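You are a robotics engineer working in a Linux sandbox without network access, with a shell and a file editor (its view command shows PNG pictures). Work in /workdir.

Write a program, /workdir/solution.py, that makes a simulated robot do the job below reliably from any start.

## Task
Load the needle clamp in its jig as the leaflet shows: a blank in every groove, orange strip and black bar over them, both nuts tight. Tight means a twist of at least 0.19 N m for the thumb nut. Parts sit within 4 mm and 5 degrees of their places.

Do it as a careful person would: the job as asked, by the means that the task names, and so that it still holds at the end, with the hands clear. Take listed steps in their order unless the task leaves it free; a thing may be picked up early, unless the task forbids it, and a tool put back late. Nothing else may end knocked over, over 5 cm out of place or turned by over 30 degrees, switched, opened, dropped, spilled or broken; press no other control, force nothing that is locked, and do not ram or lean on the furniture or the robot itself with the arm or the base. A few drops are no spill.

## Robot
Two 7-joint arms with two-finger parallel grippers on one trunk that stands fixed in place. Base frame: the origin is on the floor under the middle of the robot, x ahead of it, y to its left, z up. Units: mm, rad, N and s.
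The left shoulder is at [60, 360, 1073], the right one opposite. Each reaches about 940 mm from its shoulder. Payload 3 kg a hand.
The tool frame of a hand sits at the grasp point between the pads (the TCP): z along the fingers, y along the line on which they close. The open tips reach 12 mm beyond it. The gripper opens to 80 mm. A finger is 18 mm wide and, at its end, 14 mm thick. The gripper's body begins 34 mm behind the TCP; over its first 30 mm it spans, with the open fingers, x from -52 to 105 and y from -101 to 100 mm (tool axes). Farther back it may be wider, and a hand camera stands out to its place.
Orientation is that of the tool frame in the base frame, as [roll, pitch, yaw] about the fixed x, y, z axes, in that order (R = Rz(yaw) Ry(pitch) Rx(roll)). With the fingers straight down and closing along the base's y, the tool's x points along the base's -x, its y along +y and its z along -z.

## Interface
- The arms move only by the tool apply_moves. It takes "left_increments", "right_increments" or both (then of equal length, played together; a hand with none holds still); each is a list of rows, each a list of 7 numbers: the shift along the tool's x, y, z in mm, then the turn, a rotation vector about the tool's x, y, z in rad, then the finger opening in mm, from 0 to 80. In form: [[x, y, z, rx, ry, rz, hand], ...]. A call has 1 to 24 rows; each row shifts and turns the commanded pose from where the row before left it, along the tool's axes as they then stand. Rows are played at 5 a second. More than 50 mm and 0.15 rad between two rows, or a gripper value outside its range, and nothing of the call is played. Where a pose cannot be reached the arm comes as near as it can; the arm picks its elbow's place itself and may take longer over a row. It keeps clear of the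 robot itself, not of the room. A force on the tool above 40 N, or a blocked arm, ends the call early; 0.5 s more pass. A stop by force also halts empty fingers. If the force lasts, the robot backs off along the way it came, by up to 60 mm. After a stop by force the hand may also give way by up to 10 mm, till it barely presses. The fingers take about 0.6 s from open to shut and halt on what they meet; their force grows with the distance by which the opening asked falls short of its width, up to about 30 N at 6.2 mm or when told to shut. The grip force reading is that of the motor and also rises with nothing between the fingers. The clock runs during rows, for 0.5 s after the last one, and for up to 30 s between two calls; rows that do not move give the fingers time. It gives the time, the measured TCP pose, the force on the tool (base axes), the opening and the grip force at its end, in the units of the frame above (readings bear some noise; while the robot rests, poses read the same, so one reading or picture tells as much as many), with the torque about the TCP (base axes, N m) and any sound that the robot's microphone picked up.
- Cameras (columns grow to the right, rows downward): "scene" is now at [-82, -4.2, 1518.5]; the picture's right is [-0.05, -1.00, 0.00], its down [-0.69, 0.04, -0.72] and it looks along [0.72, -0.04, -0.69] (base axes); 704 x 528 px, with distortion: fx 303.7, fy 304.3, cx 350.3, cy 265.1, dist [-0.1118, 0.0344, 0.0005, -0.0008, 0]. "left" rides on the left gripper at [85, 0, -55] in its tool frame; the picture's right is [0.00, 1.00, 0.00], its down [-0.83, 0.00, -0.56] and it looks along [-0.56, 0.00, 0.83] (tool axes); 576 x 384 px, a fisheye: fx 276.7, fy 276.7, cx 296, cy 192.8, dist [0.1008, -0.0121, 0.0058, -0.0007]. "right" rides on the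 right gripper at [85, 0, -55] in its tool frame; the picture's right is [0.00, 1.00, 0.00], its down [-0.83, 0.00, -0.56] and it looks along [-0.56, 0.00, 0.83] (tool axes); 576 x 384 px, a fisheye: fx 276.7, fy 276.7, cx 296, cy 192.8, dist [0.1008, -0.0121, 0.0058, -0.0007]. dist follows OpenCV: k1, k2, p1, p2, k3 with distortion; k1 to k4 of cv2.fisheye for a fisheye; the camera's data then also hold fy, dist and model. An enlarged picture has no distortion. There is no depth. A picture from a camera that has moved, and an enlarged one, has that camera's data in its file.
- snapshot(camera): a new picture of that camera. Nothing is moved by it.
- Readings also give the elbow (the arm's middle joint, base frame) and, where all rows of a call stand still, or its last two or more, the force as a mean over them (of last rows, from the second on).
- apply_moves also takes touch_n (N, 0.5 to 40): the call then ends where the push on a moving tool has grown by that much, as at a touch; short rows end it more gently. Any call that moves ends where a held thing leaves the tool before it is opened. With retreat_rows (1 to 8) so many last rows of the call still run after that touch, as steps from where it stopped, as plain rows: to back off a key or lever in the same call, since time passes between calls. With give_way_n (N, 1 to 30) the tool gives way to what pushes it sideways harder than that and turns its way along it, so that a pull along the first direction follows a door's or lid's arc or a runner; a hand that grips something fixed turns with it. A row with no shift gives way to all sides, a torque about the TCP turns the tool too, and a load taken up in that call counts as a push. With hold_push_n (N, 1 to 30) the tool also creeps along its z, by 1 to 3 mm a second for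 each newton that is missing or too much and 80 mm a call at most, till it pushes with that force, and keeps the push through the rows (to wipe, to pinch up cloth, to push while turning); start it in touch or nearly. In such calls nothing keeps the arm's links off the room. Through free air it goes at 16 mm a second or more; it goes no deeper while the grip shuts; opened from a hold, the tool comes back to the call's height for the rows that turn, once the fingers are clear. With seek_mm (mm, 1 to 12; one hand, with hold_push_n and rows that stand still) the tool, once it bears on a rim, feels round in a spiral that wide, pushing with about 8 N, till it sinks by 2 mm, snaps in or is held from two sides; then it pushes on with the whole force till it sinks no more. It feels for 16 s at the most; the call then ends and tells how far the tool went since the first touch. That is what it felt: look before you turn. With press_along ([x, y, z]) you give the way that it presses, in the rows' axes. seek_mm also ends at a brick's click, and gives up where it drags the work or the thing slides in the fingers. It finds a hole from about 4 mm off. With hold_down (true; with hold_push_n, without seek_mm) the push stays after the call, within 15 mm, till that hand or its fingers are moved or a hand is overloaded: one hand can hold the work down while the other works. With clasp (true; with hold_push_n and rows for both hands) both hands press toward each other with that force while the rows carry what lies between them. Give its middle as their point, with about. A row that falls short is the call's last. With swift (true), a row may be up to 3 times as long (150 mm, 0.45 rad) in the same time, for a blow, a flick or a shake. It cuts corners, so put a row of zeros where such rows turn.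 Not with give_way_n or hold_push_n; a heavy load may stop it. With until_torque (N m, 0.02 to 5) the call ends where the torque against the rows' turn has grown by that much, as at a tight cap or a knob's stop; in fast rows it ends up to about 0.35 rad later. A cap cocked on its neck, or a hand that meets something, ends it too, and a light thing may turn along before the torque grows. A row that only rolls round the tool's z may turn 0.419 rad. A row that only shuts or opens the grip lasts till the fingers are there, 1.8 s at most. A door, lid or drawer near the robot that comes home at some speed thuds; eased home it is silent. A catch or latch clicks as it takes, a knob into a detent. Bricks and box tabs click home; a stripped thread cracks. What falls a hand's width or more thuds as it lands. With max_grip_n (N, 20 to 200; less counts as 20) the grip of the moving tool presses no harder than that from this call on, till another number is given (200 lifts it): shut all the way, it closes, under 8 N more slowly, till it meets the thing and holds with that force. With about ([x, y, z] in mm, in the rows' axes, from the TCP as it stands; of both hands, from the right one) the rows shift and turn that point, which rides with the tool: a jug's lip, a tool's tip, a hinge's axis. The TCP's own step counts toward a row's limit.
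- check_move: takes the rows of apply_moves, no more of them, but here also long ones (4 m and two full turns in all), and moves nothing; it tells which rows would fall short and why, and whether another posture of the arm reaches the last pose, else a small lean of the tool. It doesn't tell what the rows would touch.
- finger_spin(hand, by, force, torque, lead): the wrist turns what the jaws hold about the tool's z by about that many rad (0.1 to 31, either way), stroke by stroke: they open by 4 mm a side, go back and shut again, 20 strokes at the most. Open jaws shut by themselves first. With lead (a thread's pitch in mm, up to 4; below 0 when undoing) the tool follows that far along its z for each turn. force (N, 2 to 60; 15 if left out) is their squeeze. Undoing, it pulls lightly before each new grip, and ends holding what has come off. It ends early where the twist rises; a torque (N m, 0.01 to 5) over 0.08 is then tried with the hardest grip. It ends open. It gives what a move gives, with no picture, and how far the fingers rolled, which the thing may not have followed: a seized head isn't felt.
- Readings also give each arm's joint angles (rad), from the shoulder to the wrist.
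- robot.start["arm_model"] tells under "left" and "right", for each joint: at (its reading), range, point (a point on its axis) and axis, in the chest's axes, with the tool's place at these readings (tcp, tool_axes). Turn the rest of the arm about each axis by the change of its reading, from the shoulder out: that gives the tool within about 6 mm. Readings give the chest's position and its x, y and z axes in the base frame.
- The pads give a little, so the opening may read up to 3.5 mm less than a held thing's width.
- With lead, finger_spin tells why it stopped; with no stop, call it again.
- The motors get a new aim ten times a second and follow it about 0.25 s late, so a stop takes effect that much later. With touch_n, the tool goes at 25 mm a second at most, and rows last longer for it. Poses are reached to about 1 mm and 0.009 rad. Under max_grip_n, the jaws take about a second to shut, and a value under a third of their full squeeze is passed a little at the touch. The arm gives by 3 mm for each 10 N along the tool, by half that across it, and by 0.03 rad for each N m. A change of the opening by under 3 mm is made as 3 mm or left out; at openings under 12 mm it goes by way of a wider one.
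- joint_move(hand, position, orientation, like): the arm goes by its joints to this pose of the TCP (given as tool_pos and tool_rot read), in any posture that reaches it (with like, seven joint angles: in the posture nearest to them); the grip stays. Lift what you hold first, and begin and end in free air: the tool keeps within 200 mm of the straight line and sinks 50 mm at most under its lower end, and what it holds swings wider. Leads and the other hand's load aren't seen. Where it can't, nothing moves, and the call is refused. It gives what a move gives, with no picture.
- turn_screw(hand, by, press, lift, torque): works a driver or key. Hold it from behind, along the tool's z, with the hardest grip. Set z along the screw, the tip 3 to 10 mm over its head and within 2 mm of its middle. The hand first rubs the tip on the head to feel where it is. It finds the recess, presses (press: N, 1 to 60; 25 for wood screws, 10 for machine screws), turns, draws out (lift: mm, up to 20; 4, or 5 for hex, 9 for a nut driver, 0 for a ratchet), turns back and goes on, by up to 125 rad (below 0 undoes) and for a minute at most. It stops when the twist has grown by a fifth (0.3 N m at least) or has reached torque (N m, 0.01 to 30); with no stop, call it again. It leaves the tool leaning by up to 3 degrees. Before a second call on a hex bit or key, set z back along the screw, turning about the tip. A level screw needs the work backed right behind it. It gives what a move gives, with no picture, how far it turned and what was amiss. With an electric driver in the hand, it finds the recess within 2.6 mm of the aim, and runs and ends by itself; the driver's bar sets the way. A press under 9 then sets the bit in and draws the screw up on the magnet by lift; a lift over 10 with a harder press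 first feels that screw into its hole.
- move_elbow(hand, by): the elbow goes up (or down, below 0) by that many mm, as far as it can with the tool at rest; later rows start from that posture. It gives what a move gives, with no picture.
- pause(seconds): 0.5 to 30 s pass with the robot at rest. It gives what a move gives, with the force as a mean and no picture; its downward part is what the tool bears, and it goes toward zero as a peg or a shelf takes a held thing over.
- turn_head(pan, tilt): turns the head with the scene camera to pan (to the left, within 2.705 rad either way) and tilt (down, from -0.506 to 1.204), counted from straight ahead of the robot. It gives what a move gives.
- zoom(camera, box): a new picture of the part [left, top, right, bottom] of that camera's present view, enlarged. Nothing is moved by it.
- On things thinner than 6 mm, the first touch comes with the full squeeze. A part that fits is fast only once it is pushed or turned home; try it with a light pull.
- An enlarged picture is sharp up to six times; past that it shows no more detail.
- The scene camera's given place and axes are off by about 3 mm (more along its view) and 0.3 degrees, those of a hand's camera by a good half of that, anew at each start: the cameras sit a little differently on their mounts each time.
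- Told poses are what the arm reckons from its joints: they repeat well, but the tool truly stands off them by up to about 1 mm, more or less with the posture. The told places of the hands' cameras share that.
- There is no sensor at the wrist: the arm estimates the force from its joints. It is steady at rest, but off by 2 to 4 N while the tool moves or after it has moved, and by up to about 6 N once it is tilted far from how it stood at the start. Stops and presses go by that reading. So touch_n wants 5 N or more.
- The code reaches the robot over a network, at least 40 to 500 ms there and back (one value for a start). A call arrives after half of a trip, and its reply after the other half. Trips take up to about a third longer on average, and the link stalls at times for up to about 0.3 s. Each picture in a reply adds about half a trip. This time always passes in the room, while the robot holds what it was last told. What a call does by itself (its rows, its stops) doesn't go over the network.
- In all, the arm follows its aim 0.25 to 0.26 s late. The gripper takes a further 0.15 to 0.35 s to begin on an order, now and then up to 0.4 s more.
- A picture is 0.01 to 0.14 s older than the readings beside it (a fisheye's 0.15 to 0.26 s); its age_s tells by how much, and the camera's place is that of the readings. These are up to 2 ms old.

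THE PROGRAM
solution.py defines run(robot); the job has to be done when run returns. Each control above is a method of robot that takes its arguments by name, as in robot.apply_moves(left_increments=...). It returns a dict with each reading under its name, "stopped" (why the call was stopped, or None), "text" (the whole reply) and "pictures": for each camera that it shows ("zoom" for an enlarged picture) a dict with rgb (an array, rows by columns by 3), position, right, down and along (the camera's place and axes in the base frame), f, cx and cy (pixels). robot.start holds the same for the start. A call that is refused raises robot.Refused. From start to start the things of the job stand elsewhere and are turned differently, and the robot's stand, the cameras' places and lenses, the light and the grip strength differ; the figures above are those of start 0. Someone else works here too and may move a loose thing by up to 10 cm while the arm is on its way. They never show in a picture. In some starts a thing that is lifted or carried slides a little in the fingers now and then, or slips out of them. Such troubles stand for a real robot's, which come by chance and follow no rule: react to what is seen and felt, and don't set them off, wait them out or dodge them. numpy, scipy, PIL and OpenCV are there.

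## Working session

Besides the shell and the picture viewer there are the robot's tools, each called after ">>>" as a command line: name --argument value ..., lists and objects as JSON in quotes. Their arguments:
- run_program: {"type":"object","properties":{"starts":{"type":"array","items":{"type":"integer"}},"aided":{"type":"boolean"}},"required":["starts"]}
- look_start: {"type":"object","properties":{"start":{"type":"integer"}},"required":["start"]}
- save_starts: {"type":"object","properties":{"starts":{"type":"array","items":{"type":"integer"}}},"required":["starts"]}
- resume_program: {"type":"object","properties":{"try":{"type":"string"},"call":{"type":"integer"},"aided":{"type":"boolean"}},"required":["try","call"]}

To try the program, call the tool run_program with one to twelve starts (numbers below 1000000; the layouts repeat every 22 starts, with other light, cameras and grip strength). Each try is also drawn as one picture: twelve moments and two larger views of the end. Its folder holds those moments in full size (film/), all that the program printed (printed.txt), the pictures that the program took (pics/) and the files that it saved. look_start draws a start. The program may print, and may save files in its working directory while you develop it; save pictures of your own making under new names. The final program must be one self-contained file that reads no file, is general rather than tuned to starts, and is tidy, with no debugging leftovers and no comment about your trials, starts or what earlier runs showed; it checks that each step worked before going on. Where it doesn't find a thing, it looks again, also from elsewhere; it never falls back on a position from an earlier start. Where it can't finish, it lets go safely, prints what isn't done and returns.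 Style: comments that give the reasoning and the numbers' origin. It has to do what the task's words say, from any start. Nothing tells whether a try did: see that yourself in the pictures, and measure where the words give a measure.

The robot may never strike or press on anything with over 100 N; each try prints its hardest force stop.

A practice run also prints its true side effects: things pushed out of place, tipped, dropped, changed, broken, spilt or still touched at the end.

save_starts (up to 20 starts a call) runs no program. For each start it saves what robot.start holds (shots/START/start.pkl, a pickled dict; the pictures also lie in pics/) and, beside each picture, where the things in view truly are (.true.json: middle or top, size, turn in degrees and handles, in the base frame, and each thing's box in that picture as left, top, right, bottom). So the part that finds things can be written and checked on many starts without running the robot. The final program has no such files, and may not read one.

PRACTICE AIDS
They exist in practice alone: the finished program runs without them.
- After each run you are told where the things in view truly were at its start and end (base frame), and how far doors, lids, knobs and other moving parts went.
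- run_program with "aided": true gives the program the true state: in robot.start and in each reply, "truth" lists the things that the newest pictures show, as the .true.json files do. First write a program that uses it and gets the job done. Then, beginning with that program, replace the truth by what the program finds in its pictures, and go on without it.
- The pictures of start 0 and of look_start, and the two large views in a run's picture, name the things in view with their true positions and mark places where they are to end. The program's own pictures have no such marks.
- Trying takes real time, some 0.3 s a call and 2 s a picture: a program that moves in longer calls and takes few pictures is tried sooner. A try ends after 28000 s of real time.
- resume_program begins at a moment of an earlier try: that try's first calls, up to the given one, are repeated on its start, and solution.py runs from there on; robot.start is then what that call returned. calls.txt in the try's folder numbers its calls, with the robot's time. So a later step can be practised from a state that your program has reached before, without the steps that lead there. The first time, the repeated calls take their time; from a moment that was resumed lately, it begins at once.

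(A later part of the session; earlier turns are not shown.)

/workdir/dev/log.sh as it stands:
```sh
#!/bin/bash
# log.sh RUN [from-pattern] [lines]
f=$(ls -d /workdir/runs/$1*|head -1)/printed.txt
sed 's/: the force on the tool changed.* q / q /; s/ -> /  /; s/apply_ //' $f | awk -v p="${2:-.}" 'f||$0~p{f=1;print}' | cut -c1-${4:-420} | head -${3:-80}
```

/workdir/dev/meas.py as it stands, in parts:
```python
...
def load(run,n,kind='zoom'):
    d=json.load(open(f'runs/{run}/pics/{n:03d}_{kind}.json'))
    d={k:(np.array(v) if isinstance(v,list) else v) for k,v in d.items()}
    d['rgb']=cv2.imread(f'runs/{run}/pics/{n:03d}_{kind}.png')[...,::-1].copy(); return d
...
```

>>> run_program --starts '[1,2,3,4,5,6]'

```text
start 1: the program ran to its end; ended at 915 s after 250 calls; force stops 0; side effects: none; picture: runs/016_start1/film.png
truly, at the start (base frame, mm): grooved clamp jaw middle [623.0, -386.0, 761.0], turned -93.0 degrees; needle blank middle [672.0, 339.0, 762.0], turned -64.0 degrees; needle blank middle [681.0, 323.0, 762.0], turned -64.0 degrees; needle blank middle [690.0, 307.0, 762.0], turned -64.0 degrees; needle blank middle [696.0, 290.0, 762.0], turned -64.0 degrees; needle blank middle [705.0, 275.0, 762.0], turned -64.0 degrees; needle blank middle [714.0, 259.0, 762.0], turned -64.0 degrees; needle blank middle [720.0, 242.0, 762.0], turned -64.0 degrees; needle blank middle [729.0, 226.0, 762.0], turned -64.0 degrees; needle blank middle [738.0, 211.0, 762.0], turned -64.0 degrees; needle blank middle [744.0, 194.0, 762.0], turned -64.0 degrees; pressure strip middle [718.0, -319.0, 763.0], turned -85.0 degrees; clamp bar middle [778.0, -314.0, 765.0], turned -85.0 degrees; thumb nut middle [851.0, -274.0, 746.0],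 turned -97.0 degrees; thumb nut middle [907.0, -269.0, 746.0], turned -80.0 degrees; strip rest middle [748.0, -317.0, 750.0], turned -85.0 degrees
truly, at the end (base frame, mm): grooved clamp jaw middle [816.0, -50.0, 771.0], turned -90.0 degrees; needle blank middle [776.0, -131.0, 764.0], turned -90.0 degrees; needle blank middle [776.0, -113.0, 764.0], turned -90.0 degrees; needle blank middle [776.0, -95.0, 764.0], turned -90.0 degrees; needle blank middle [777.0, -77.0, 764.0], turned -90.0 degrees; needle blank middle [777.0, -59.0, 764.0], turned -90.0 degrees; needle blank middle [776.0, -41.0, 764.0], turned -90.0 degrees; needle blank middle [776.0, -23.0, 764.0], turned -90.0 degrees; needle blank middle [776.0, -5.0, 764.0], turned -91.0 degrees; needle blank middle [776.0, 13.0, 764.0], turned -90.0 degrees; needle blank middle [777.0, 31.0, 764.0], turned -90.0 degrees; pressure strip middle [807.0, -50.0, 768.0], turned -90.0 degrees; clamp bar middle [806.0, -50.0, 776.0], turned -90.0 degrees; thumb nut middle [807.0, -160.0, 787.0], turned -121.0 degrees; thumb nut middle [807.0, 60.0, 787.0], turned -103.0 degrees; blank pallet middle [709.0, 267.0, 752.0], turned -64.0 degrees
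w24.8 g32 F[-0.5 -0.3 -3. ]  q [ 0.5  1.2 -0.2  0.8  0.2  1.1  0.3]
   fit NUT [239] [808.13  58.31 807.49] [-0.78 -2.4  -0.36] q0.85 moved [ 0.21 -0.02 -0.03]
   fit shape [239] [816.45 -51.38 748.16] [ 0.21  0.36 -0.06] q0.76 moved [-0.22  0.21 -0.22]
   off [ -0.54   0.62 -16.87] [-1.44 -0.02 16.59] [ -0.5  179.81  -0.06]
#240 t592 apply_ l rows2  -> [806.6  60.6 824. ] w24.8 g32 F[-0.5 -0.9 -2.6]  q [ 0.5  1.2 -0.2  0.8  0.2  1.1  0.3]
#241 t595 apply_ l rows10 {'touch_n': 7.0} -> [806.7  60.  802.6] w24.5 g32 F[-0.4 -1.2  0.9] stopped in row 9 (left hand): the force on the tool changed by as much as was asked; the commanded pose now lies on the row's line, as far along as the tool got q [ 0.5  1.3 -0.2  0.8  0.2  1.1  0.3]
   sunk 4.760507667589081
#242 t660 finger l rows0 {'by': 31, 'lead': 1.0, 'torque': 0.3} -> [806.5  61.  800.5] w38.8 g0 F[-2.7 -0.3 -2.1]  q [ 0.2  1.3  0.4  0.7 -0.4  1.1 -3.3]
    TEXT fingers rolled: 19.548 | strokes: 7 torque [-0.14, -0.17, 0.11]
#243 t722 finger l rows0 {'by': 31, 'lead': 1.0, 'torque': 0.3} -> [806.8  60.5 799.1] w38.8 g0 F[-2.3  0.7 -0.5]  q [ 0.2  1.3  0.4  0.7 -0.4  1.1 -3.3]
    TEXT fingers rolled: 15.708 | strokes: 6 torque [-0.2, -0.15, 0.11]
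#244 t789 finger l rows0 {'by': 31, 'lead': 1.0, 'torque': 0.3} -> [807.9  60.5 802.2] w39.1 g0 F[ 0.6 -0.1 -1.3]  q [ 0.2  1.3  0.4  0.7 -0.4  1.2 -3.4]
    TEXT fingers rolled: 15.708 | strokes: 6 torque [-0.09, 0.13, 0.04]
#245 t849 finger l rows0 {'by': 31, 'lead': 1.0, 'torque': 0.3} -> [807.2  60.2 803.6] w39.1 g0 F[-0.8 -0.4 -1.3]  q [ 0.2  1.3  0.4  0.7 -0.4  1.1 -3.3]
    TEXT fingers rolled: 12.566 | strokes: 6 torque [-0.11, 0.0, 0.03]
#246 t906 finger l rows0 {'by': 31, 'lead': 1.0, 'torque': 0.3} -> [806.9  60.6 803.8] w39.4 g0 F[-0.6  0.4 -0.7] the twist at the wrist rose to the torque asked for q [ 0.3  1.3  0.1  0.7 -0.1  1.1 -0.6]
    TEXT fingers rolled: 7.156 | strokes: 5 | stopped: the twist at the wrist rose to the torque asked for torque [-0.17, 0.08, 0.12]
#247 t907 apply_ l rows2  -> [807.2  60.9 844.6] w39.4 g0 F[0.8 0.2 0. ]  q [ 0.3  1.2  0.1  0.8 -0.1  1.2 -0.6]
#248 t913 apply_ l rows24  -> [ 500.1  332.2 1037.7] w39.4 g0 F[-2.   0.9 -0.9]  q [ 0.1 -0.4 -0.   2.7 -0.   0.6  0.1]
#249 t914 apply_ l rows1  -> [ 500.3  331.8 1037.6] w39.4 g0 F[-1.8  0.9 -0.7]  q [ 0.1 -0.4 -0.   2.7 -0.   0.6  0.1]
#250 t915 apply_ r rows2  -> [ 501.1 -330.4 1037. ] w38.8 g0 F[-0.7 -0.5  0.9]  q [ 0.2 -0.4 -0.1  2.7 -0.1  0.6  0.1]
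real 1233 s, cpu 40 s

start 2: the program crashed; ended at 550 s after 222 calls; force stops 0; side effects: none; picture: runs/016_start2/film.png
truly, at the start (base frame, mm): grooved clamp jaw middle [613.0, -396.0, 761.0], turned -79.0 degrees; needle blank middle [799.0, 318.0, 762.0], turned -88.0 degrees; needle blank middle [800.0, 300.0, 762.0], turned -88.0 degrees; needle blank middle [802.0, 282.0, 762.0], turned -88.0 degrees; needle blank middle [801.0, 264.0, 762.0], turned -88.0 degrees; needle blank middle [802.0, 246.0, 762.0], turned -88.0 degrees; needle blank middle [804.0, 228.0, 762.0], turned -88.0 degrees; needle blank middle [803.0, 210.0, 762.0], turned -88.0 degrees; needle blank middle [805.0, 192.0, 762.0], turned -88.0 degrees; needle blank middle [806.0, 174.0, 762.0], turned -88.0 degrees; needle blank middle [805.0, 156.0, 762.0], turned -88.0 degrees; pressure strip middle [734.0, -316.0, 763.0], turned -94.0 degrees; clamp bar middle [794.0, -320.0, 765.0], turned -94.0 degrees; thumb nut middle [904.0, -159.0, 746.0], turned -104.0 degrees; thumb nut middle [902.0, -345.0, 746.0], turned -92.0 degrees; strip rest middle [764.0, -318.0, 750.0], turned -94.0 degrees
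truly, at the end (base frame, mm): grooved clamp jaw middle [816.0, -50.0, 771.0], turned -90.0 degrees; needle blank middle [775.0, -131.0, 764.0], turned -90.0 degrees; needle blank middle [777.0, -113.0, 764.0], turned -90.0 degrees; needle blank middle [775.0, -95.0, 764.0], turned -90.0 degrees; needle blank middle [777.0, -77.0, 764.0], turned -90.0 degrees; needle blank middle [775.0, -59.0, 764.0], turned -90.0 degrees; needle blank middle [776.0, -41.0, 764.0], turned 90.0 degrees; needle blank middle [775.0, -23.0, 764.0], turned 90.0 degrees; needle blank middle [776.0, -5.0, 764.0], turned -90.0 degrees; needle blank middle [775.0, 13.0, 764.0], turned 90.0 degrees; needle blank middle [776.0, 31.0, 764.0], turned -90.0 degrees; pressure strip middle [807.0, -50.0, 768.0], turned -90.0 degrees; clamp bar middle [807.0, -49.0, 776.0], turned -90.0 degrees; thumb nut middle [904.0, -159.0, 746.0], turned -104.0 degrees; thumb nut middle [807.0, -160.0, 787.0], turned -112.0 degrees; strip rest middle [764.0, -318.0, 750.0], turned -94.0 degrees
t shape [215] [818.2  -50.77 750.8 ] [ 0.02  0.1  -0.14] q0.87 moved [-0.16 -0.18  0.65]
   off [  0.4    0.78 -16.47] [-0.24 -0.05 16.38] [  -0.14 -179.81    0.02]
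#216 t365 apply_ r rows2  -> [ 807.9 -159.3  824.5] w24.9 g44 F[ 1.5  0.8 -0.1]  q [ 0.3  1.1 -0.   1.1  0.   1.   0.3]
#217 t368 apply_ r rows10 {'touch_n': 7.0} -> [ 808.2 -159.8  802.7] w24.9 g44 F[-0.4  0.5  2.7] stopped in row 9 (right hand): the force on the tool changed by as much as was asked; the commanded pose now lies on the row's line, as far along as the tool got q [ 0.3  1.1 -0.   1.   0.   1.   0.3]
   sunk 5.521606607949934
#218 t432 finger r rows0 {'by': 31, 'lead': 1.0, 'torque': 0.3} -> [ 807.3 -158.7  800.1] w39.3 g0 F[ 1.7 -0.4  0. ]  q [ 0.4  1.1 -0.2  1.   0.3  1.   1.7]
    TEXT fingers rolled: 17.279 | strokes: 7 torque [-0.16, 0.07, -0.04]
#219 t495 finger r rows0 {'by': 31, 'lead': 1.0, 'torque': 0.3} -> [ 807.  -160.4  798.2] w39.3 g0 F[1.8 0.7 1.2]  q [ 0.4  1.1 -0.2  1.   0.3  1.   1.7]
    TEXT fingers rolled: 15.708 | strokes: 6 torque [-0.16, 0.2, -0.16]
#220 t545 finger r rows0 {'by': 31, 'lead': 1.0, 'torque': 0.3} -> [ 807.  -160.   797.8] w39.8 g0 F[0.8 0.1 0.9] the twist at the wrist rose to the torque asked for q [ 0.2  1.1  0.1  1.  -0.1  1.  -0.1]
    TEXT fingers rolled: 7.383 | strokes: 5 | stopped: the twist at the wrist rose to the torque asked for torque [-0.27, 0.12, -0.04]
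#221 t546 apply_ r rows2  -> [ 807.2 -160.2  837.9] w39.8 g0 F[0.4 0.4 0.7]  q [ 0.2  1.   0.1  1.1 -0.1  1.1 -0.1]
== checkpoint screw_on_nut1_1 call 221 real 762 s
#222 t550 apply_ r rows10  -> [ 501.5 -329.3 1040.9] w39.8 g0 F[ 0.  -0.3  0.3]  q [ 0.1 -0.4 -0.   2.7 -0.1  0.6  0.1]
real 764 s, cpu 43 s
Traceback (most recent call last):
  File "solution.py", line 1357, in run
    try: _main(_Spy(robot))
         ~~~~~^^^^^^^^^^^^^
  File "solution.py", line 1355, in _main
    def _main(robot): _run(robot)
                      ~~~~^^^^^^^
  File "solution.py", line 1290, in run
    job.screw_on(f"nut {side}", side)
    ~~~~~~~~~~~~^^^^^^^^^^^^^^^^^^^^^
  File "solution.py", line 1350, in g
    _save(self,tag); return f(self,*a,**k)
                            ~^^^^^^^^^^^^^
  File "solution.py", line 1227, in screw_on
    raise Stuck("nut")
<run_path>.Stuck: nut

start 3: the program crashed; ended at 302 s after 177 calls; force stops 0; side effects: none; picture: runs/016_start3/film.png
truly, at the start (base frame, mm): grooved clamp jaw middle [599.0, -357.0, 761.0], turned -82.0 degrees; needle blank middle [632.0, 301.0, 762.0], turned -58.0 degrees; needle blank middle [643.0, 286.0, 762.0], turned -58.0 degrees; needle blank middle [653.0, 271.0, 762.0], turned -58.0 degrees; needle blank middle [661.0, 255.0, 762.0], turned -58.0 degrees; needle blank middle [672.0, 240.0, 762.0], turned -58.0 degrees; needle blank middle [682.0, 226.0, 762.0], turned -58.0 degrees; needle blank middle [690.0, 209.0, 762.0], turned -58.0 degrees; needle blank middle [700.0, 195.0, 762.0], turned -58.0 degrees; needle blank middle [711.0, 180.0, 762.0], turned -58.0 degrees; needle blank middle [719.0, 164.0, 762.0], turned -58.0 degrees; pressure strip middle [723.0, -358.0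, 763.0], turned -92.0 degrees; clamp bar middle [783.0, -360.0, 765.0], turned -92.0 degrees; thumb nut middle [845.0, -298.0, 746.0], turned -90.0 degrees; thumb nut middle [892.0, -275.0, 746.0], turned -82.0 degrees; blank pallet middle [676.0, 233.0, 752.0], turned -58.0 degrees
truly, at the end (base frame, mm): grooved clamp jaw middle [816.0, -50.0, 771.0], turned -90.0 degrees; needle blank middle [777.0, -132.0, 764.0], turned -90.0 degrees; needle blank middle [776.0, -113.0, 764.0], turned -90.0 degrees; needle blank middle [777.0, -95.0, 764.0], turned -90.0 degrees; needle blank middle [777.0, -78.0, 764.0], turned -90.0 degrees; needle blank middle [777.0, -59.0, 764.0], turned -90.0 degrees; needle blank middle [776.0, -41.0, 764.0], turned -90.0 degrees; needle blank middle [777.0, -23.0, 764.0], turned -90.0 degrees; needle blank middle [777.0, -5.0, 764.0], turned 91.0 degrees; needle blank middle [776.0, 13.0, 764.0], turned -90.0 degrees; needle blank middle [776.0, 31.0, 764.0], turned -90.0 degrees; pressure strip middle [807.0, -51.0, 768.0], turned -90.0 degrees; clamp bar middle [783.0, -360.0, 765.0], turned -92.0 degrees; thumb nut middle [845.0, -298.0, 746.0], turned -90.0 degrees; thumb nut middle [892.0, -275.0, 746.0], turned -82.0 degrees; leaflet middle [1046.0, -131.0, 873.0], turned -97.0 degrees
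1.2 -0.1  0.9  0.5  1.   1.7]
   fit STRIP [168] [807.27 -50.94 800.84] [ 0.51  0.17 -0.12] q1.00 moved [-0.2 -0.   0.3]
   fit shape [168] [817.12 -48.94 750.46] [ 0.24 -0.16  0.23] q0.85 moved [-0.03 -0.06  0.84]
   off [0.71 1.85 1.99] [-4.36 -0.2  12.24] [116.58 116.5   20.1 ]
#169 t292 apply_ r rows2  -> [807.2 -49.1 811.5] w27.3 g27 F[0.7 0.2 0.3]  q [ 0.4  1.2 -0.1  0.9  0.5  1.   1.7]
   fit STRIP [170] [807.64 -48.8  799.37] [ 0.    0.2  -0.11] q1.00 moved [-0.01 -0.    0.04]
   fit shape [170] [817.15 -49.02 750.51] [ 0.26 -0.2   0.24] q0.83 moved [ 0.03 -0.08  0.06]
   off [0.48 0.54 0.65] [-4.35 -0.2  12.2 ] [116.54 116.47  20.14]
#171 t294 apply_ r rows2  -> [807.4 -50.3 811.8] w27.3 g27 F[0.7 0.7 0.1]  q [ 0.4  1.2 -0.1  0.9  0.5  1.   1.7]
#172 t297 apply_ r rows10 {'touch_n': 9} -> [807.  -50.1 784.8] w27.3 g27 F[ 0.2  0.2 -0.9]  q [ 0.4  1.2 -0.1  0.8  0.5  1.   1.7]
#173 t298 apply_ r rows1  -> [807.  -50.2 784.7] w39.3 g0 F[ 0.  -0.1 -0.4]  q [ 0.4  1.2 -0.1  0.8  0.5  1.   1.7]
#174 t300 apply_ r rows3  -> [806.7 -50.5 854.6] w39.3 g0 F[0.2 0.4 0.7]  q [ 0.4  1.1 -0.1  0.9  0.5  1.   1.7]
   fit shape [175] [817.36 -48.82 750.24] [ 0.4  -0.06  0.29] q0.88 moved [ 0.21  0.2  -0.28]
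   fit STRIP [175] [807.86 -48.29 766.77] [-0.62  0.03  0.48] q0.95 moved [0.04 0.83 1.34]
   seated off [-0.67  0.73 -0.87] [0.77 1.03 3.55]
   fit STRIP [177] [807.95 -57.16 760.24] [-0.08 -0.01  0.57] q0.98 moved [ 0.48  0.62 -0.  ]
real 380 s, cpu 35 s
Traceback (most recent call last):
  File "solution.py", line 1357, in run
    try: _main(_Spy(robot))
         ~~~~~^^^^^^^^^^^^^
  File "solution.py", line 1355, in _main
    def _main(robot): _run(robot)
                      ~~~~^^^^^^^
  File "solution.py", line 1283, in run
    job.install("strip")
    ~~~~~~~~~~~^^^^^^^^^
  File "solution.py", line 1350, in g
    _save(self,tag); return f(self,*a,**k)
                            ~^^^^^^^^^^^^^
  File "solution.py", line 1051, in install
    held = self.take_flat(arm, name)
  File "solution.py", line 971, in take_flat
    self.travel(arm, raised(plan(), 75))
                            ~~~~^^
  File "solution.py", line 965, in plan
    raise Stuck(f"there is no room to take the {name}")
<run_path>.Stuck: there is no room to take the strip

start 4: the program ran to its end; ended at 939 s after 252 calls; force stops 0; side effects: none; picture: runs/016_start4/film.png
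truly, at the start (base frame, mm): grooved clamp jaw middle [632.0, -376.0, 761.0], turned -102.0 degrees; needle blank middle [753.0, 361.0, 762.0], turned -98.0 degrees; needle blank middle [751.0, 343.0, 762.0], turned -98.0 degrees; needle blank middle [750.0, 325.0, 762.0], turned -98.0 degrees; needle blank middle [745.0, 307.0, 762.0], turned -98.0 degrees; needle blank middle [743.0, 289.0, 762.0], turned -98.0 degrees; needle blank middle [742.0, 271.0, 762.0], turned -98.0 degrees; needle blank middle [737.0, 254.0, 762.0], turned -98.0 degrees; needle blank middle [736.0, 236.0, 762.0], turned -98.0 degrees; needle blank middle [734.0, 218.0, 762.0], turned -98.0 degrees; needle blank middle [730.0, 200.0, 762.0], turned -98.0 degrees; pressure strip middle [737.0, -356.0, 763.0], turned -86.0 degrees; clamp bar middle [797.0, -352.0, 765.0], turned -86.0 degrees; thumb nut middle [929.0, -276.0, 746.0], turned -104.0 degrees; thumb nut middle [879.0, -311.0, 746.0], turned -79.0 degrees; blank pallet middle [742.0, 280.0, 752.0], turned -98.0 degrees
truly, at the end (base frame, mm): grooved clamp jaw middle [816.0, -50.0, 771.0], turned -90.0 degrees; needle blank middle [777.0, -131.0, 764.0], turned -90.0 degrees; needle blank middle [775.0, -113.0, 764.0], turned -90.0 degrees; needle blank middle [775.0, -95.0, 764.0], turned -90.0 degrees; needle blank middle [775.0, -77.0, 764.0], turned -90.0 degrees; needle blank middle [775.0, -59.0, 764.0], turned -90.0 degrees; needle blank middle [775.0, -41.0, 764.0], turned -90.0 degrees; needle blank middle [775.0, -23.0, 764.0], turned -90.0 degrees; needle blank middle [775.0, -5.0, 764.0], turned -90.0 degrees; needle blank middle [775.0, 13.0, 764.0], turned -90.0 degrees; needle blank middle [775.0,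 31.0, 764.0], turned -90.0 degrees; pressure strip middle [806.0, -49.0, 768.0], turned -90.0 degrees; clamp bar middle [807.0, -50.0, 776.0], turned -90.0 degrees; thumb nut middle [807.0, 60.0, 787.0], turned -122.0 degrees; thumb nut middle [807.0, -160.0, 787.0], turned 172.0 degrees; blank pallet middle [742.0, 280.0, 752.0], turned -98.0 degrees
0.2  1.7  0.3  0.7  0.4]
#240 t761 apply_ l rows8  -> [805.8  60.8 824.4] w24.8 g24 F[-0.6 -1.3 -0.2]  q [ 0.5  1.2 -0.2  0.8  0.2  1.1  0.3]
   fit NUT [241] [810.01  61.26 808.15] [-0.86 -1.86  0.11] q0.80 moved [ 0.74 -0.   -0.49]
   fit shape [241] [817.91 -48.52 747.54] [0.03 0.48 0.1 ] q0.79 moved [ 0.3  -0.02 -1.28]
   off [ -1.16   0.38 -18.48] [-3.03  0.   15.98] [  -0.14 -179.98    0.14]
#242 t762 apply_ l rows2  -> [804.9  60.3 824.2] w24.8 g25 F[-0.5 -1.4  0.4]  q [ 0.5  1.2 -0.2  0.8  0.2  1.1  0.3]
   fit NUT [243] [808.77  61.17 807.71] [-0.85 -1.82  0.11] q0.87 moved [ 0.82 -0.02 -0.61]
   fit shape [243] [817.53 -48.76 748.35] [0.03 0.44 0.11] q0.80 moved [ 0.12  0.26 -0.69]
   off [ -0.35   0.22 -17.22] [-3.11 -0.02 16.1 ] [  -0.14 -179.96    0.13]
#244 t764 apply_ l rows2  -> [804.9  61.4 823.8] w24.8 g25 F[-0.6 -1.8  0.7]  q [ 0.5  1.2 -0.2  0.8  0.2  1.1  0.3]
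#245 t767 apply_ l rows10 {'touch_n': 7.0} -> [804.8  60.8 802.2] w24.8 g25 F[ 0.6 -1.9  2.8] stopped in row 10 (left hand): the force on the tool changed by as much as was asked; the commanded pose now lies on the row's line, as far along as the tool got q [ 0.5  1.2 -0.2  0.8  0.2  1.1  0.3]
   sunk 4.66056811243152
#246 t832 finger l rows0 {'by': 31, 'lead': 1.0, 'torque': 0.3} -> [806.8  60.4 799.1] w38.8 g0 F[-2.4  0.2  1.5]  q [ 0.2  1.3  0.4  0.7 -0.4  1.1 -3.4]
    TEXT fingers rolled: 19.548 | strokes: 7 torque [-0.1, -0.28, -0.1]
#247 t894 finger l rows0 {'by': 31, 'lead': 1.0, 'torque': 0.3} -> [807.5  60.4 797.1] w38.8 g0 F[-2.2 -2.8  1.1]  q [ 0.2  1.3  0.4  0.7 -0.4  1.1 -3.4]
    TEXT fingers rolled: 15.708 | strokes: 6 torque [0.21, -0.27, -0.04]
#248 t930 finger l rows0 {'by': 31, 'lead': 1.0, 'torque': 0.3} -> [806.4  60.8 798.9] w38.8 g0 F[-3.2 -1.4  1.5] the twist at the wrist rose to the torque asked for q [ 0.3  1.3  0.1  0.7 -0.1  1.1 -1. ]
    TEXT fingers rolled: 3.752 | strokes: 4 | stopped: the twist at the wrist rose to the torque asked for torque [0.08, -0.31, -0.11]
#249 t931 apply_ l rows2  -> [807.1  61.2 839.7] w38.8 g0 F[-1.2 -0.5 -0.5]  q [ 0.3  1.2  0.1  0.8 -0.1  1.2 -1. ]
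#250 t936 apply_ l rows24  -> [499.8 262.7 988.6] w38.8 g0 F[-1.9 -0.5  0.4]  q [ 0.1 -0.3  0.2  2.7 -0.   0.5  0.3]
#251 t938 apply_ l rows3  -> [ 499.7  329.4 1038.7] w38.8 g0 F[-0.8 -2.1  0.5]  q [ 0.  -0.4  0.   2.7 -0.   0.6  0.1]
#252 t938 apply_ r rows2  -> [ 499.9 -330.6 1037.5] w39.5 g0 F[-0.4 -1.3 -1.7]  q [ 0.6 -0.5 -0.5  2.6 -0.4  0.7  0.4]
real 1294 s, cpu 41 s

start 5: the program ran to its end; ended at 857 s after 258 calls; force stops 0; side effects: none; picture: runs/016_start5/film.png
truly, at the start (base frame, mm): grooved clamp jaw middle [643.0, -288.0, 761.0], turned -91.0 degrees; needle blank middle [639.0, 316.0, 762.0], turned -58.0 degrees; needle blank middle [649.0, 301.0, 762.0], turned -58.0 degrees; needle blank middle [660.0, 287.0, 762.0], turned -58.0 degrees; needle blank middle [668.0, 270.0, 762.0], turned -58.0 degrees; needle blank middle [678.0, 255.0, 762.0], turned -58.0 degrees; needle blank middle [689.0, 241.0, 762.0], turned -58.0 degrees; needle blank middle [696.0, 224.0, 762.0], turned -58.0 degrees; needle blank middle [707.0, 210.0, 762.0], turned -58.0 degrees; needle blank middle [717.0, 195.0, 762.0], turned -58.0 degrees; needle blank middle [725.0, 179.0, 762.0], turned -58.0 degrees; pressure strip middle [735.0, -354.0, 763.0], turned -77.0 degrees; clamp bar middle [794.0, -341.0, 765.0], turned -77.0 degrees; thumb nut middle [904.0, -280.0, 746.0], turned -64.0 degrees; thumb nut middle [925.0, -372.0, 746.0], turned -78.0 degrees; strip rest middle [765.0, -347.0, 750.0], turned -77.0 degrees
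truly, at the end (base frame, mm): grooved clamp jaw middle [816.0, -50.0, 771.0], turned -90.0 degrees; needle blank middle [775.0, -131.0, 764.0], turned -90.0 degrees; needle blank middle [775.0, -113.0, 764.0], turned -90.0 degrees; needle blank middle [776.0, -95.0, 764.0], turned -90.0 degrees; needle blank middle [776.0, -77.0, 764.0], turned -90.0 degrees; needle blank middle [775.0, -59.0, 764.0], turned -90.0 degrees; needle blank middle [775.0, -41.0, 764.0], turned -90.0 degrees; needle blank middle [775.0, -23.0, 764.0], turned -90.0 degrees; needle blank middle [775.0, -5.0, 764.0], turned -90.0 degrees; needle blank middle [775.0, 13.0, 764.0], turned -90.0 degrees; needle blank middle [775.0, 31.0, 764.0], turned -90.0 degrees; pressure strip middle [807.0, -49.0, 768.0], turned -90.0 degrees; clamp bar middle [806.0, -49.0, 776.0], turned -90.0 degrees; thumb nut middle [807.0, -160.0, 787.0], turned -89.0 degrees; thumb nut middle [807.0, 60.0, 787.0], turned -96.0 degrees; blank pallet middle [683.0, 249.0, 752.0], turned -58.0 degrees
0.3  1.7  0.4  0.7  0.3]
#246 t682 apply_ l rows8  -> [804.9  62.1 824.1] w24.8 g25 F[-1.1 -2.8  1.4]  q [ 0.5  1.2 -0.3  0.8  0.3  1.1  0.3]
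   fit NUT [247] [808.12  61.74 807.02] [-0.09 -1.5   0.  ] q0.91 moved [-0.1   0.02  0.39]
   fit shape [247] [817.54 -51.38 749.18] [ 0.02  0.2  -0.16] q0.84 moved [-0.24 -0.08  0.39]
   off [  0.02  -2.65 -15.76] [-2.21  0.03 16.8 ] [  0.05 179.81  -0.53]
#248 t683 apply_ l rows2  -> [805.2  59.6 824.8] w24.8 g25 F[-0.1 -1.8  0.9]  q [ 0.5  1.2 -0.3  0.8  0.3  1.2  0.3]
   fit NUT [249] [808.4   59.39 807.72] [-0.12 -1.49 -0.  ] q0.92 moved [ 0.37  0.07 -0.39]
   fit shape [249] [817.52 -50.73 748.69] [ 0.03  0.23 -0.17] q0.83 moved [-0.02  0.15 -0.49]
   off [ -0.24   0.35 -16.94] [-1.92  0.07 16.57] [  0.05 179.87  -0.47]
#250 t685 apply_ l rows2  -> [805.2  59.6 824.8] w24.8 g25 F[-0.1 -1.9  0.9]  q [ 0.5  1.2 -0.3  0.8  0.3  1.2  0.3]
#251 t688 apply_ l rows10 {'touch_n': 7.0} -> [805.6  59.6 802.5] w24.8 g25 F[ 0.4 -0.6  2.2] stopped in row 10 (left hand): the force on the tool changed by as much as was asked; the commanded pose now lies on the row's line, as far along as the tool got q [ 0.5  1.3 -0.3  0.7  0.3  1.1  0.3]
   sunk 5.318240841087686
#252 t752 finger l rows0 {'by': 31, 'lead': 1.0, 'torque': 0.3} -> [806.7  60.5 799.9] w38.9 g0 F[-1.  -0.6  1. ]  q [ 0.2  1.3  0.4  0.6 -0.4  1.2 -3.4]
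    TEXT fingers rolled: 19.548 | strokes: 7 torque [-0.12, -0.16, 0.15]
#253 t813 finger l rows0 {'by': 31, 'lead': 1.0, 'torque': 0.3} -> [806.8  61.  798.5] w38.9 g0 F[-0.9 -1.9  0.4]  q [ 0.2  1.4  0.4  0.6 -0.4  1.2 -3.4]
    TEXT fingers rolled: 15.708 | strokes: 6 torque [0.15, -0.13, 0.33]
#254 t848 finger l rows0 {'by': 31, 'lead': 1.0, 'torque': 0.3} -> [806.6  60.6 799. ] w38.9 g0 F[ 0.  -0.3  0.5] the twist at the wrist rose to the torque asked for q [ 0.3  1.3  0.1  0.6 -0.1  1.2 -1. ]
    TEXT fingers rolled: 3.805 | strokes: 4 | stopped: the twist at the wrist rose to the torque asked for torque [-0.04, 0.05, 0.08]
#255 t849 apply_ l rows2  -> [806.9  60.5 839.5] w38.9 g0 F[ 0.2  1.1 -0.1]  q [ 0.3  1.2  0.1  0.7 -0.1  1.2 -1. ]
#256 t855 apply_ l rows24  -> [499.6 229.4 963.4] w38.9 g0 F[-0.6 -1.9 -0.7]  q [ 0.  -0.2  0.3  2.7 -0.1  0.4  0.4]
#257 t856 apply_ l rows4  -> [ 499.   330.5 1039.2] w38.9 g0 F[ 0.4 -1.5 -1.7]  q [ 0.  -0.4  0.1  2.7  0.   0.6  0.1]
#258 t857 apply_ r rows2  -> [ 500.6 -330.2 1037.9] w39.2 g0 F[ 0.6  0.  -0.1]  q [ 0.2 -0.4 -0.1  2.7 -0.1  0.6  0.2]
real 1247 s, cpu 42 s

start 6: the program ran to its end; ended at 766 s after 249 calls; force stops 1, the hardest at 40 N; side effects: none; picture: runs/016_start6/film.png
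truly, at the start (base frame, mm): grooved clamp jaw middle [654.0, -393.0, 761.0], turned -86.0 degrees; needle blank middle [800.0, 351.0, 762.0], turned -107.0 degrees; needle blank middle [796.0, 334.0, 762.0], turned -107.0 degrees; needle blank middle [792.0, 316.0, 762.0], turned -107.0 degrees; needle blank middle [785.0, 299.0, 762.0], turned -107.0 degrees; needle blank middle [781.0, 282.0, 762.0], turned -107.0 degrees; needle blank middle [776.0, 264.0, 762.0], turned -107.0 degrees; needle blank middle [769.0, 248.0, 762.0], turned -107.0 degrees; needle blank middle [765.0, 230.0, 762.0], turned -107.0 degrees; needle blank middle [761.0, 213.0, 762.0], turned -107.0 degrees; needle blank middle [754.0, 196.0, 762.0], turned -107.0 degrees; pressure strip middle [756.0, -337.0, 763.0], turned -91.0 degrees; clamp bar middle [815.0, -338.0, 765.0], turned -91.0 degrees; thumb nut middle [936.0, -271.0, 746.0], turned -96.0 degrees; thumb nut middle [910.0, -333.0, 746.0], turned -93.0 degrees; blank pallet middle [778.0, 273.0, 752.0], turned -107.0 degrees
truly, at the end (base frame, mm): grooved clamp jaw middle [816.0, -50.0, 771.0], turned -90.0 degrees; needle blank middle [775.0, -131.0, 764.0], turned -90.0 degrees; needle blank middle [776.0, -113.0, 764.0], turned -90.0 degrees; needle blank middle [776.0, -95.0, 764.0], turned -90.0 degrees; needle blank middle [776.0, -77.0, 764.0], turned -90.0 degrees; needle blank middle [775.0, -59.0, 764.0], turned -90.0 degrees; needle blank middle [777.0, -41.0, 764.0], turned -90.0 degrees; needle blank middle [775.0, -23.0, 764.0], turned 90.0 degrees; needle blank middle [775.0, -5.0, 764.0], turned -90.0 degrees; needle blank middle [777.0, 13.0, 764.0], turned -90.0 degrees; needle blank middle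 [775.0, 31.0, 764.0], turned -90.0 degrees; pressure strip middle [806.0, -49.0, 768.0], turned -90.0 degrees; clamp bar middle [807.0, -50.0, 776.0], turned -90.0 degrees; thumb nut middle [807.0, 60.0, 787.0], turned -118.0 degrees; thumb nut middle [807.0, -160.0, 787.0], turned -124.0 degrees; blank pallet middle [778.0, 273.0, 752.0], turned -107.0 degrees
 1.2 -0.3  0.8  0.3  1.1  0.3]
   fit NUT [238] [808.37  61.62 808.13] [-0.72 -1.73 -0.06] q0.89 moved [ 0.62 -0.06 -0.53]
   fit shape [238] [817.61 -51.65 748.79] [0.08 0.11 0.08] q0.80 moved [ 0.2   0.06 -0.73]
   off [ -0.05  -2.67 -17.17] [-0.4  -0.06 16.11] [  0.04 179.88   0.12]
#239 t573 apply_ l rows2  -> [806.4  59.9 824.5] w24.8 g35 F[-0.9  0.8  1.1]  q [ 0.5  1.2 -0.3  0.8  0.3  1.1  0.3]
   fit NUT [240] [808.04  59.5  808.16] [-0.73 -1.73 -0.08] q0.85 moved [ 0.57 -0.06 -0.5 ]
   fit shape [240] [817.63 -51.61 748.86] [0.06 0.19 0.07] q0.78 moved [ 0.52  0.04 -1.43]
   off [  0.38  -0.5  -17.15] [-0.36 -0.06 16.09] [  0.04 179.89   0.13]
#241 t574 apply_ l rows2  -> [806.4  59.9 824.5] w24.8 g35 F[-0.9  0.9  1.1]  q [ 0.5  1.2 -0.3  0.8  0.3  1.1  0.3]
#242 t577 apply_ l rows10 {'touch_n': 7.0} -> [807.4  59.2 803. ] w24.8 g35 F[-0.1 -0.4  2.8] stopped in row 10 (left hand): the force on the tool changed by as much as was asked; the commanded pose now lies on the row's line, as far along as the tool got q [ 0.5  1.3 -0.2  0.7  0.3  1.1  0.3]
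   sunk 4.580834561736083
#243 t644 finger l rows0 {'by': 31, 'lead': 1.0, 'torque': 0.3} -> [807.2  60.  800. ] w39.8 g0 F[-0.9  0.3  1.2]  q [ 0.2  1.3  0.4  0.7 -0.4  1.1 -3.3]
    TEXT stops so far: 1, the hardest at 40 N | fingers rolled: 19.548 | strokes: 7 torque [-0.25, -0.07, 0.08]
#244 t707 finger l rows0 {'by': 31, 'lead': 1.0, 'torque': 0.3} -> [806.4  60.2 799.3] w38.9 g0 F[-2.  -0.2  0.7]  q [ 0.2  1.3  0.4  0.7 -0.4  1.2 -3.4]
    TEXT stops so far: 1, the hardest at 40 N | fingers rolled: 15.708 | strokes: 6 torque [-0.26, -0.07, -0.01]
#245 t757 finger l rows0 {'by': 31, 'lead': 1.0, 'torque': 0.3} -> [806.4  59.8 801.1] w38.7 g0 F[ 1.1 -0.9  0.8] the twist at the wrist rose to the torque asked for q [ 0.3  1.3  0.1  0.7 -0.1  1.1 -1. ]
    TEXT stops so far: 1, the hardest at 40 N | fingers rolled: 6.981 | strokes: 5 | stopped: the twist at the wrist rose to the torque asked for torque [-0.1, 0.1, 0.02]
#246 t758 apply_ l rows2  -> [806.8  60.2 841.9] w38.7 g0 F[-1.1 -1.9  0.5]  q [ 0.3  1.2  0.1  0.8 -0.1  1.2 -1. ]
#247 t764 apply_ l rows24  -> [498.4 261.2 989.4] w38.7 g0 F[ 0.4 -0.3  1.3]  q [ 0.  -0.3  0.2  2.7 -0.   0.5  0.3]
#248 t765 apply_ l rows3  -> [ 497.9  329.4 1039. ] w38.7 g0 F[-0.7  0.2  0.3]  q [ 0.  -0.4  0.1  2.7  0.   0.6  0.1]
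#249 t766 apply_ r rows2  -> [ 499.  -329.5 1039. ] w38.5 g0 F[ 0.1 -0.1 -0.5]  q [-0.  -0.4  0.1  2.7  0.   0.6  0. ]
real 1126 s, cpu 41 s
```

```bash
cd /workdir; for s in 1 2 3 4 5 6; do echo "== $s"; f=runs/016_start$s/printed.txt; grep -E "in hand" $f | awk '{gsub(/[\[\]]/," "); printf "%s ",$3}'; echo; grep -E "^   seated \[" $f | awk '{gsub(/[\[\]]/," "); printf "%s ",$2}'; echo; grep -E "seated off|STOP|table by|sunk" $f | cut -c1-80 | tr '\n' ';'; echo; grep -E "stopped|reach|sound" $f | grep -v "changed by as much\|twist at" | cut -c1-400; done
```

```text
== 1
-0.31 -0.12 -0.16 -0.79 -0.38 0. 0. -0.49 -1.68 -4.6 
-0.25 -1.23 -0.45 -0.61 -0.38 -1.13 -1.55 -1.62 -1.74 -2.22 
   seated off [-0.38  0.27 -1.33] [-0.04  0.47  0.06];   seated off [ 0.    0.39 -0.33] [0.57 0.49 1.28];   seated off [-0.4  -0.57 -1.72] [ 0.15 -0.46 -0.38];   table by touch 1.144943255777207;   table by touch 0.844820388307653;   table by touch 0.6371352899865315;   sunk 4.580451137840896;   table by touch 0.3642509426712195;   sunk 4.760507667589081;
== 2
0.73 -0.48 1.26 -0.34 -0.38 -0.09 0.47 0.92 0.91 0.29 
0.29 -0.2 0.08 -0. -0.26 -1.43 -1.77 -1.02 -1.79 -1.17 
   seated off [-0.45  0.27 -1.45] [-0.13  0.59  0.36];   seated off [-0.64  0.43 -0.53] [0.53 0.63 1.82];   seated off [ 0.06  0.5  -0.42] [ 0.18  0.51 -0.25];   table by touch 1.390258935032989;   table by touch 1.3825660451203703;   sunk 5.521606607949934;
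== 3
-1.09 0.18 -0.03 -0.7 -0.16 0.6 -0.27 -0.02 -0.82 0.24 
-0.56 0.8 0.52 0.38 -0.88 0.08 -1.44 -1.47 -1.26 -1.65 
   seated off [-0.86 -0.36 -1.24] [-0.13 -0.08  0.2 ];   seated off [-0.67  0.73 -0.87] [0.77 1.03 3.55];
== 4
-0.89 1.51 -0. -0.3 0.68 -0.25 0.38 -0.11 0.87 0.86 
-1.25 0.22 0.14 0.17 -1.27 -0.35 -0.96 -1.12 -0.83 -0.95 
   seated off [-0.22  0.08 -1.01] [-0.02  0.21 -0.19];   seated off [-0.67  0.36  0.85] [-0.02  0.44  1.15];   seated off [ 0.31 -0.81 -0.42] [ 0.38 -0.79 -0.01];   table by touch -0.22235601940076322;   table by touch -0.3223163598852352;   table by touch -0.2299692784392846;   sunk 0.8040315381645087;   table by touch -0.4079982777011537;   sunk 4.66056811243152;
== 5
-0.19 0.03 -0.59 0.18 0.95 1.93 0.32 0.25 -0.35 -0.59 
0.08 0.23 0.33 0.48 0.23 -0.15 -0.75 -1.59 -0.63 -1.44 
   seated off [-0.92  0.42 -0.65] [-0.22  0.6  -0.1 ];   seated off [-0.29  0.55 -0.06] [-0.22  0.58  0.93];   seated off [-0.75  0.21 -1.28] [-0.11  0.32 -0.23];   table by touch -0.04355906525347564;   table by touch -0.1436109498223459;   table by touch -0.051346627760381125;   sunk 4.774417539799288;   table by touch 0.7880704324221597;   sunk 5.318240841087686;
== 6
1.61 0.73 -1.43 -0.19 0.85 -0.64 0.65 0.17 -0.39 1.35 
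-0.25 -0.37 -0.72 -1.28 -1.5 -1.03 -1.46 -1.31 -1.72 -1.2 
   seated off [-0.22  0.48 -1.34] [0.3  0.71 0.12];   seated off [-0.43  0.73 -1.82] [-0.08  0.86  1.42];   seated off [ 0.36 -1.01 -0.94] [ 0.97 -0.92 -0.45];   table by touch 0.33691074606144866;   table by touch 0.4371482699822309;   table by touch 0.5291188010455699;   sunk 4.791211720413912;   table by touch 0.9811788075468257;   sunk 4.580834561736083;
#206 t332 apply_ r rows9 {'touch_n': 7.0} -> [ 931.7 -270.4  755.4] w37.4 g0 F[-0.3 -0.6  1.1] stopped in row 9 (right hand): the force on the tool passed its limit at 40 N (the readings are from after the stop); the commanded pose is now the measured one q [-0.1  1.6  0.6  0.6 -1.   0.5 -2.7]
```

```bash
cd /workdir && dev/log.sh 016_start6 'fetch_nut' 14 260; dev/log.sh 016_start1 'load_blank_9' 22 200; dev/log.sh 016_start4 'screw_on_nut0' 40 200; python - <<'E'
exec(open('/workdir/dev/dv.py').read())
P=pickle.load(open('runs/016_start1/pics.pkl','rb'));print(P[40:60])
E
```

```text
== checkpoint fetch_nut_nut0 call 189 real 386 s
#190 t303 r rows24   [ 699.7 -191.2  829.5] w38.5 g0 F[-1.8 -1.  -1.1]  q [-0.3  0.7  0.5  2.  -0.5  0.3 -0. ]
#191 t308 r rows24   [ 767.8 -238.7  829.2] w38.5 g0 F[-0.9 -0.9 -1.1]  q [-0.3  0.8  0.5  1.7 -1.3  0.3 -2. ]
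#192 t310 r rows7   [ 904.7 -333.3  801.1] w38.5 g0 F[-1.3 -0.1 -1.2]  q [-0.4  1.3  0.6  1.1 -1.   0.5 -2.6]
   fit NUT [193] [ 909.99 -332.21  740.56] [-0.01 -0.12 -0.  ] q0.95 moved [ 0.19 -0.41  0.  ]
#194 t312 r rows2   [ 906.  -333.1  774.1] w38.5 g0 F[ 1.6 -0.1  0.1]  q [-0.3  1.3  0.6  1.  -1.   0.5 -2.6]
#195 t314 r rows10 {'touch_n': 7.0}  [ 906.8 -333.2  755.2] w38.5 g0 F[-0.1  0.9  0.5] stopped in row 10 (right hand) q [-0.3  1.4  0.6  0.9 -1.   0.5 -2.6]
   table by touch 0.33691074606144866
#196 t315 r rows2   [ 906.7 -333.4  756.1] w38.5 g0 F[-0.5  0.3 -0.1]  q [-0.3  1.4  0.6  0.9 -1.   0.5 -2.6]
#197 t316 r rows1   [ 906.8 -333.4  756.1] w25.0 g35 F[-0.4  0.3 -0.1]  q [-0.3  1.4  0.6  0.9 -1.   0.5 -2.6]
#198 t320 r rows16   [632.8 -49.6 763.6] w24.7 g35 F[-0.9  0.3  0.4]  q [ 0.1  0.8  0.4  1.9 -1.6  0.4 -1.3]
#199 t322 r rows5 {'touch_n': 7.0}  [633.2 -48.8 756.4] w24.7 g35 F[-1.2 -2.1  4.6]  q [ 0.1  0.8  0.4  1.9 -1.6  0.4 -1.3]
#200 t324 r rows1   [633.1 -48.8 756.4] w37.6 g0 F[ 0.  -1.1  0.2]  q [ 0.1  0.8  0.4  1.9 -1.6  0.4 -1.3]
#201 t325 r rows3   [633.5 -49.5 798.4] w37.6 g0 F[ 0.4  0.4 -1.2]  q [ 0.1  0.7  0.4  1.9 -1.5  0.4 -1.4]
== checkpoint load_blank_9 call 144 real 319 s
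   grasp [3.   0.   9.32] [  0. 166.   0.] 25
#145 t260 l rows11   [744.5 197.7 804.6] w10.5 g0 F[-0.6  1.2  1.3]  q [ 0.3  0.8  0.   1.8  0.9  0.2 -0.1]
   fit PALLET [146] [707.63 264.77 740.24] [-0.14  0.1  26.14] q0.76 moved [-0.87  0.12 -0.16]
   stock [ 0.98 -0.11 -0.11 -0.15 -0.1  -0.11 -0.12   nan   nan   nan]
   fit BLANK [146] [744.62 192.85 761.93] [-0.14  0.1  26.52] q0.79 moved [ 0.46  0.1  -0.06]
   grasp [3.   0.   9.32] [  0. 166.   0.] 27
#147 t262 l rows2   [746.1 199.4 784.9] w10.5 g0 F[ 0.3  0.6 -1.1]  q [ 0.2  0.8  0.1  1.8  0.9  0.1 -0.2]
#148 t264 l rows6 {'touch_n': 7.0}  [746.2 199.3 770.4] w10.5 g0 F[ 0.1 -0.2  1.2]  q [ 0.2  0.8  0.1  1.8  1.   0.1 -0.2]
   at pick [-0.51  0.19  0.09]
#149 t266 l rows1   [746.2 199.2 770.6] w1.7 g32 F[ 0.1 -0.2  1.2]  q [ 0.2  0.8  0.1  1.8  1.   0.1 -0.2]
#150 t269 l rows12   [779.6  32.3 802.9] w1.7 g32 F[-0.4  0.8 -0.9]  q [ 0.7  1.  -0.3  1.3  0.4  0.6  0.2]
   fit shape [151] [816.67 -51.58 749.2 ] [-0.09  0.04 -0.2 ] q0.74 moved [0.02 0.18 0.46]
   fit BLANK [151] [771.4   30.38 793.49] [-5.95  0.26  0.09] q0.70 moved [-0.1   0.07  0.06]
   in hand [-4.6   0.07  0.06] drop 6.277694999800133
#152 t271 l rows2   [783.7  31.2 789.8] w1.7 g32 F[ 0.4 -1.4 -0.4]  q [ 0.6  1.1 -0.3  1.2  0.4  0.6  0.2]
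#153 t273 l rows6 {'touch_n': 7.0}  [783.9  31.5 777.7] w1.7 g32 F[-2.3  0.1  2.9]  q [ 0.6  1.1 -0.3  1.2  0.4  0.6  0.2]
   at place [-0.14 -0.45  0.51]
#154 t274 l rows1   [784.8  32.5 777.7] w7.5 g1 F[-0.7 -0.7 -0.2]  q [ 0.6  1.1 -0.3  1.2  0.4  0.6  0.2]
#155 t276 l rows2   [784.7  32.1 817.9] w7.5 g0 F[ 0.5  0.5 -1. ]  q [ 0.6  1.  -0.3  1.3  0.4  0.6  0.2]
   fit shape [156] [816.71 -51.69 748.91] [-0.01  0.04 -0.14] q0.76 moved [ 0.04 -0.11 -0.29]
   grooves [0.88 1.12 1.13 1.13 1.29 1.58 2.12 2.28 2.33 2.44]
== checkpoint screw_on_nut0_0 call 210 real 399 s
#211 t328 l rows2   [ 499.9  329.5 1041. ] w7.8 g0 F[-1.2  0.7  0.3]  q [ 0.6 -0.5 -0.6  2.6 -0.4  0.7  0.4]
#212 t333 r rows24   [635.8 -38.1 825.6] w37.5 g0 F[ 0.  -0.5 -1.3]  q [ 0.5  0.6  0.   1.8 -0.1  0.6  0. ]
#213 t335 r rows8   [636.4 -49.8 801. ] w37.5 g0 F[0.4 0.3 0.3]  q [ 0.5  0.7 -0.   1.8  0.1  0.7  0.5]
   fit NUT [214] [636.04 -49.44 741.48] [-0.01  0.04 -0.  ] q0.84 moved [-0.47  0.2   0.  ]
#215 t337 r rows2   [635.7 -50.4 774.3] w37.5 g0 F[ 0.   1.  -1.5]  q [ 0.5  0.8 -0.   1.8  0.1  0.6  0.5]
#216 t339 r rows10 {'touch_n': 7.0}  [635.9 -49.8 752.5] w37.5 g0 F[ 0.6 -1.1 -1.1] stopped in row 10 (right hand) q [ 0.5  0.8 -0.   1.8  0.1  0.6  0.5]
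   table by touch -0.2299692784392846
#217 t340 r rows2   [635.8 -49.7 755.9] w37.5 g0 F[ 0.8 -1.1 -0.9]  q [ 0.5  0.8 -0.   1.8  0.1  0.6  0.5]
#218 t341 r rows1   [635.8 -49.7 755.7] w24.8 g25 F[ 0.8 -1.2 -0.9]  q [ 0.5  0.8 -0.   1.8  0.1  0.6  0.5]
#219 t344 r rows9   [ 806.7 -160.7  824.3] w24.8 g25 F[-0.2  0.3 -1.7]  q [ 0.3  1.  -0.1  1.1  0.1  1.   0.2]
   fit NUT [220] [ 808.57 -160.21  808.88] [-0.09 -0.01 -0.02] q0.89 moved [ 0.77 -0.06 -0.31]
   fit shape [220] [816.39 -48.55 750.27] [-0.03  0.19 -0.  ] q0.87 moved [-0.56  0.19  0.29]
   off [ -1.16   1.88 -16.52] [-1.82 -0.06 16.28] [   0.05 -179.97   -0.05]
#221 t346 r rows2   [ 805.9 -159.3  824.4] w24.8 g25 F[-0.2 -0.2 -1.6]  q [ 0.3  1.  -0.1  1.1  0.1  1.   0.2]
   fit NUT [222] [ 807.9  -158.66  809.12] [-0.08 -0.03 -0.03] q0.91 moved [ 0.77 -0.1  -0.3 ]
   fit shape [222] [816.61 -49.   750.32] [-0.02  0.18  0.  ] q0.85 moved [-0.28  0.05  0.05]
   off [ -0.26  -0.13 -16.73] [-1.82 -0.1  16.27] [   0.05 -179.97   -0.02]
#223 t347 r rows2   [ 806.  -159.4  824.4] w24.8 g26 F[-0.3 -0.2 -1.6]  q [ 0.3  1.  -0.1  1.1  0.1  1.   0.2]
#224 t350 r rows10 {'touch_n': 7.0}  [ 807.1 -159.   807.1] w24.8 g25 F[ 0.7 -0.7 -0.2] stopped in row 9 (right hand) q [ 0.3  1.1 -0.1  1.1  0.1  1.   0.2]
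   sunk 0.8040315381645087
#225 t412 finger r rows0 {'by': 31, 'lead': 1.0, 'torque': 0.3}  [ 806.1 -159.4  804.1] w38.5 g0 F[ 0.5 -1.7 -0.4]  q [ 0.4  1.1 -0.3  1.1  0.3  1.   1.7]
    TEXT fingers rolled: 17.279 | strokes: 7 torque [0.68, -0.1, -0.11]
#226 t473 finger r rows0 {'by': 31, 'lead': 1.0, 'torque': 0.3}  [ 806.4 -160.1  801.4] w38.5 g0 F[-0.7 -0.7 -2.2]  q [ 0.4  1.1 -0.2  1.1  0.3  1.   1.7]
    TEXT fingers rolled: 15.708 | strokes: 6 torque [0.28, -0.49, -0.06]
#227 t535 finger r rows0 {'by': 31, 'lead': 1.0, 'torque': 0.3}  [ 806.8 -160.1  800.7] w38.5 g0 F[-0.6 -0.8 -0.4]  q [ 0.3  1.1 -0.1  1.   0.1  1.   1.1]
    TEXT fingers rolled: 11.816 | strokes: 6 torque [0.44, -0.33, -0.07]
#228 t606 finger r rows0 {'by': 31, 'lead': 1.0, 'torque': 0.3}  [ 807.3 -160.9  799.9] w38.0 g0 F[ 0.2 -0.7 -0.6]  q [ 0.4  1.1 -0.3  1.   0.3  1.   1.9]
    TEXT fingers rolled: 16.581 | strokes: 6 torque [0.35, -0.23, 0.02]
#229 t674 finger r rows0 {'by': 31, 'lead': 1.0, 'torque': 0.3}  [ 806.6 -160.2  799.5] w39.5 g0 F[-0.5 -1.2 -2.1]  q [ 0.4  1.1 -0.2  1.1  0.3  1.   1.9]
    TEXT fingers rolled: 15.708 | strokes: 6 torque [0.37, -0.32, -0.09]
#230 t741 finger r rows0 {'by': 31, 'lead': 1.0, 'torque': 0.3}  [ 806.3 -160.9  797.4] w39.5 g0 F[-0.2 -0.2 -0.8]  q [ 0.4  1.1 -0.2  1.1  0.3  1.   1.8]
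    TEXT fingers rolled: 15.708 | strokes: 6 torque [0.19, -0.21, -0.14]
#231 t742 r rows2   [ 805.9 -160.8  837.9] w39.5 g0 F[-1.3 -1.2  0.5]  q [ 0.4  1.  -0.3  1.1  0.3  1.   1.8]
== checkpoint screw_on_nut1_1 call 231 real 1049 s
#232 t748 r rows24   [ 500.3 -245.4  938.6] w39.5 g0 F[ 0.6 -1.6 -1.4]  q [ 0.7 -0.1 -0.4  2.7 -0.4  0.3  0.5]
#233 t749 r rows5   [ 499.6 -330.3 1040. ] w39.5 g0 F[-0.4 -0.6 -1.7]  q [ 0.6 -0.5 -0.5  2.6 -0.4  0.7  0.4]
#234 t752 l rows13   [636.4  15.1 800.4] w37.8 g0 F[ 0.8 -0.9  2.3]  q [ 0.8  0.8 -0.3  1.7  0.3  0.7  0.4]
   fit NUT [235] [637.63  17.6  740.32] [-0.02 -0.01 -0.  ] q0.91 moved [ 0.46  0.04 -0.  ]
#236 t754 l rows2   [636.9  16.3 773.6] w37.8 g0 F[-0.1 -0.3  1.4]  q [ 0.8  0.8 -0.2  1.7  0.3  0.7  0.4]
[132, 134, 139, 144, 146, 151, 156, 160, 166, 168, 173, 175, 181, 183, 188, 192, 201, 203, 212, 216]
```

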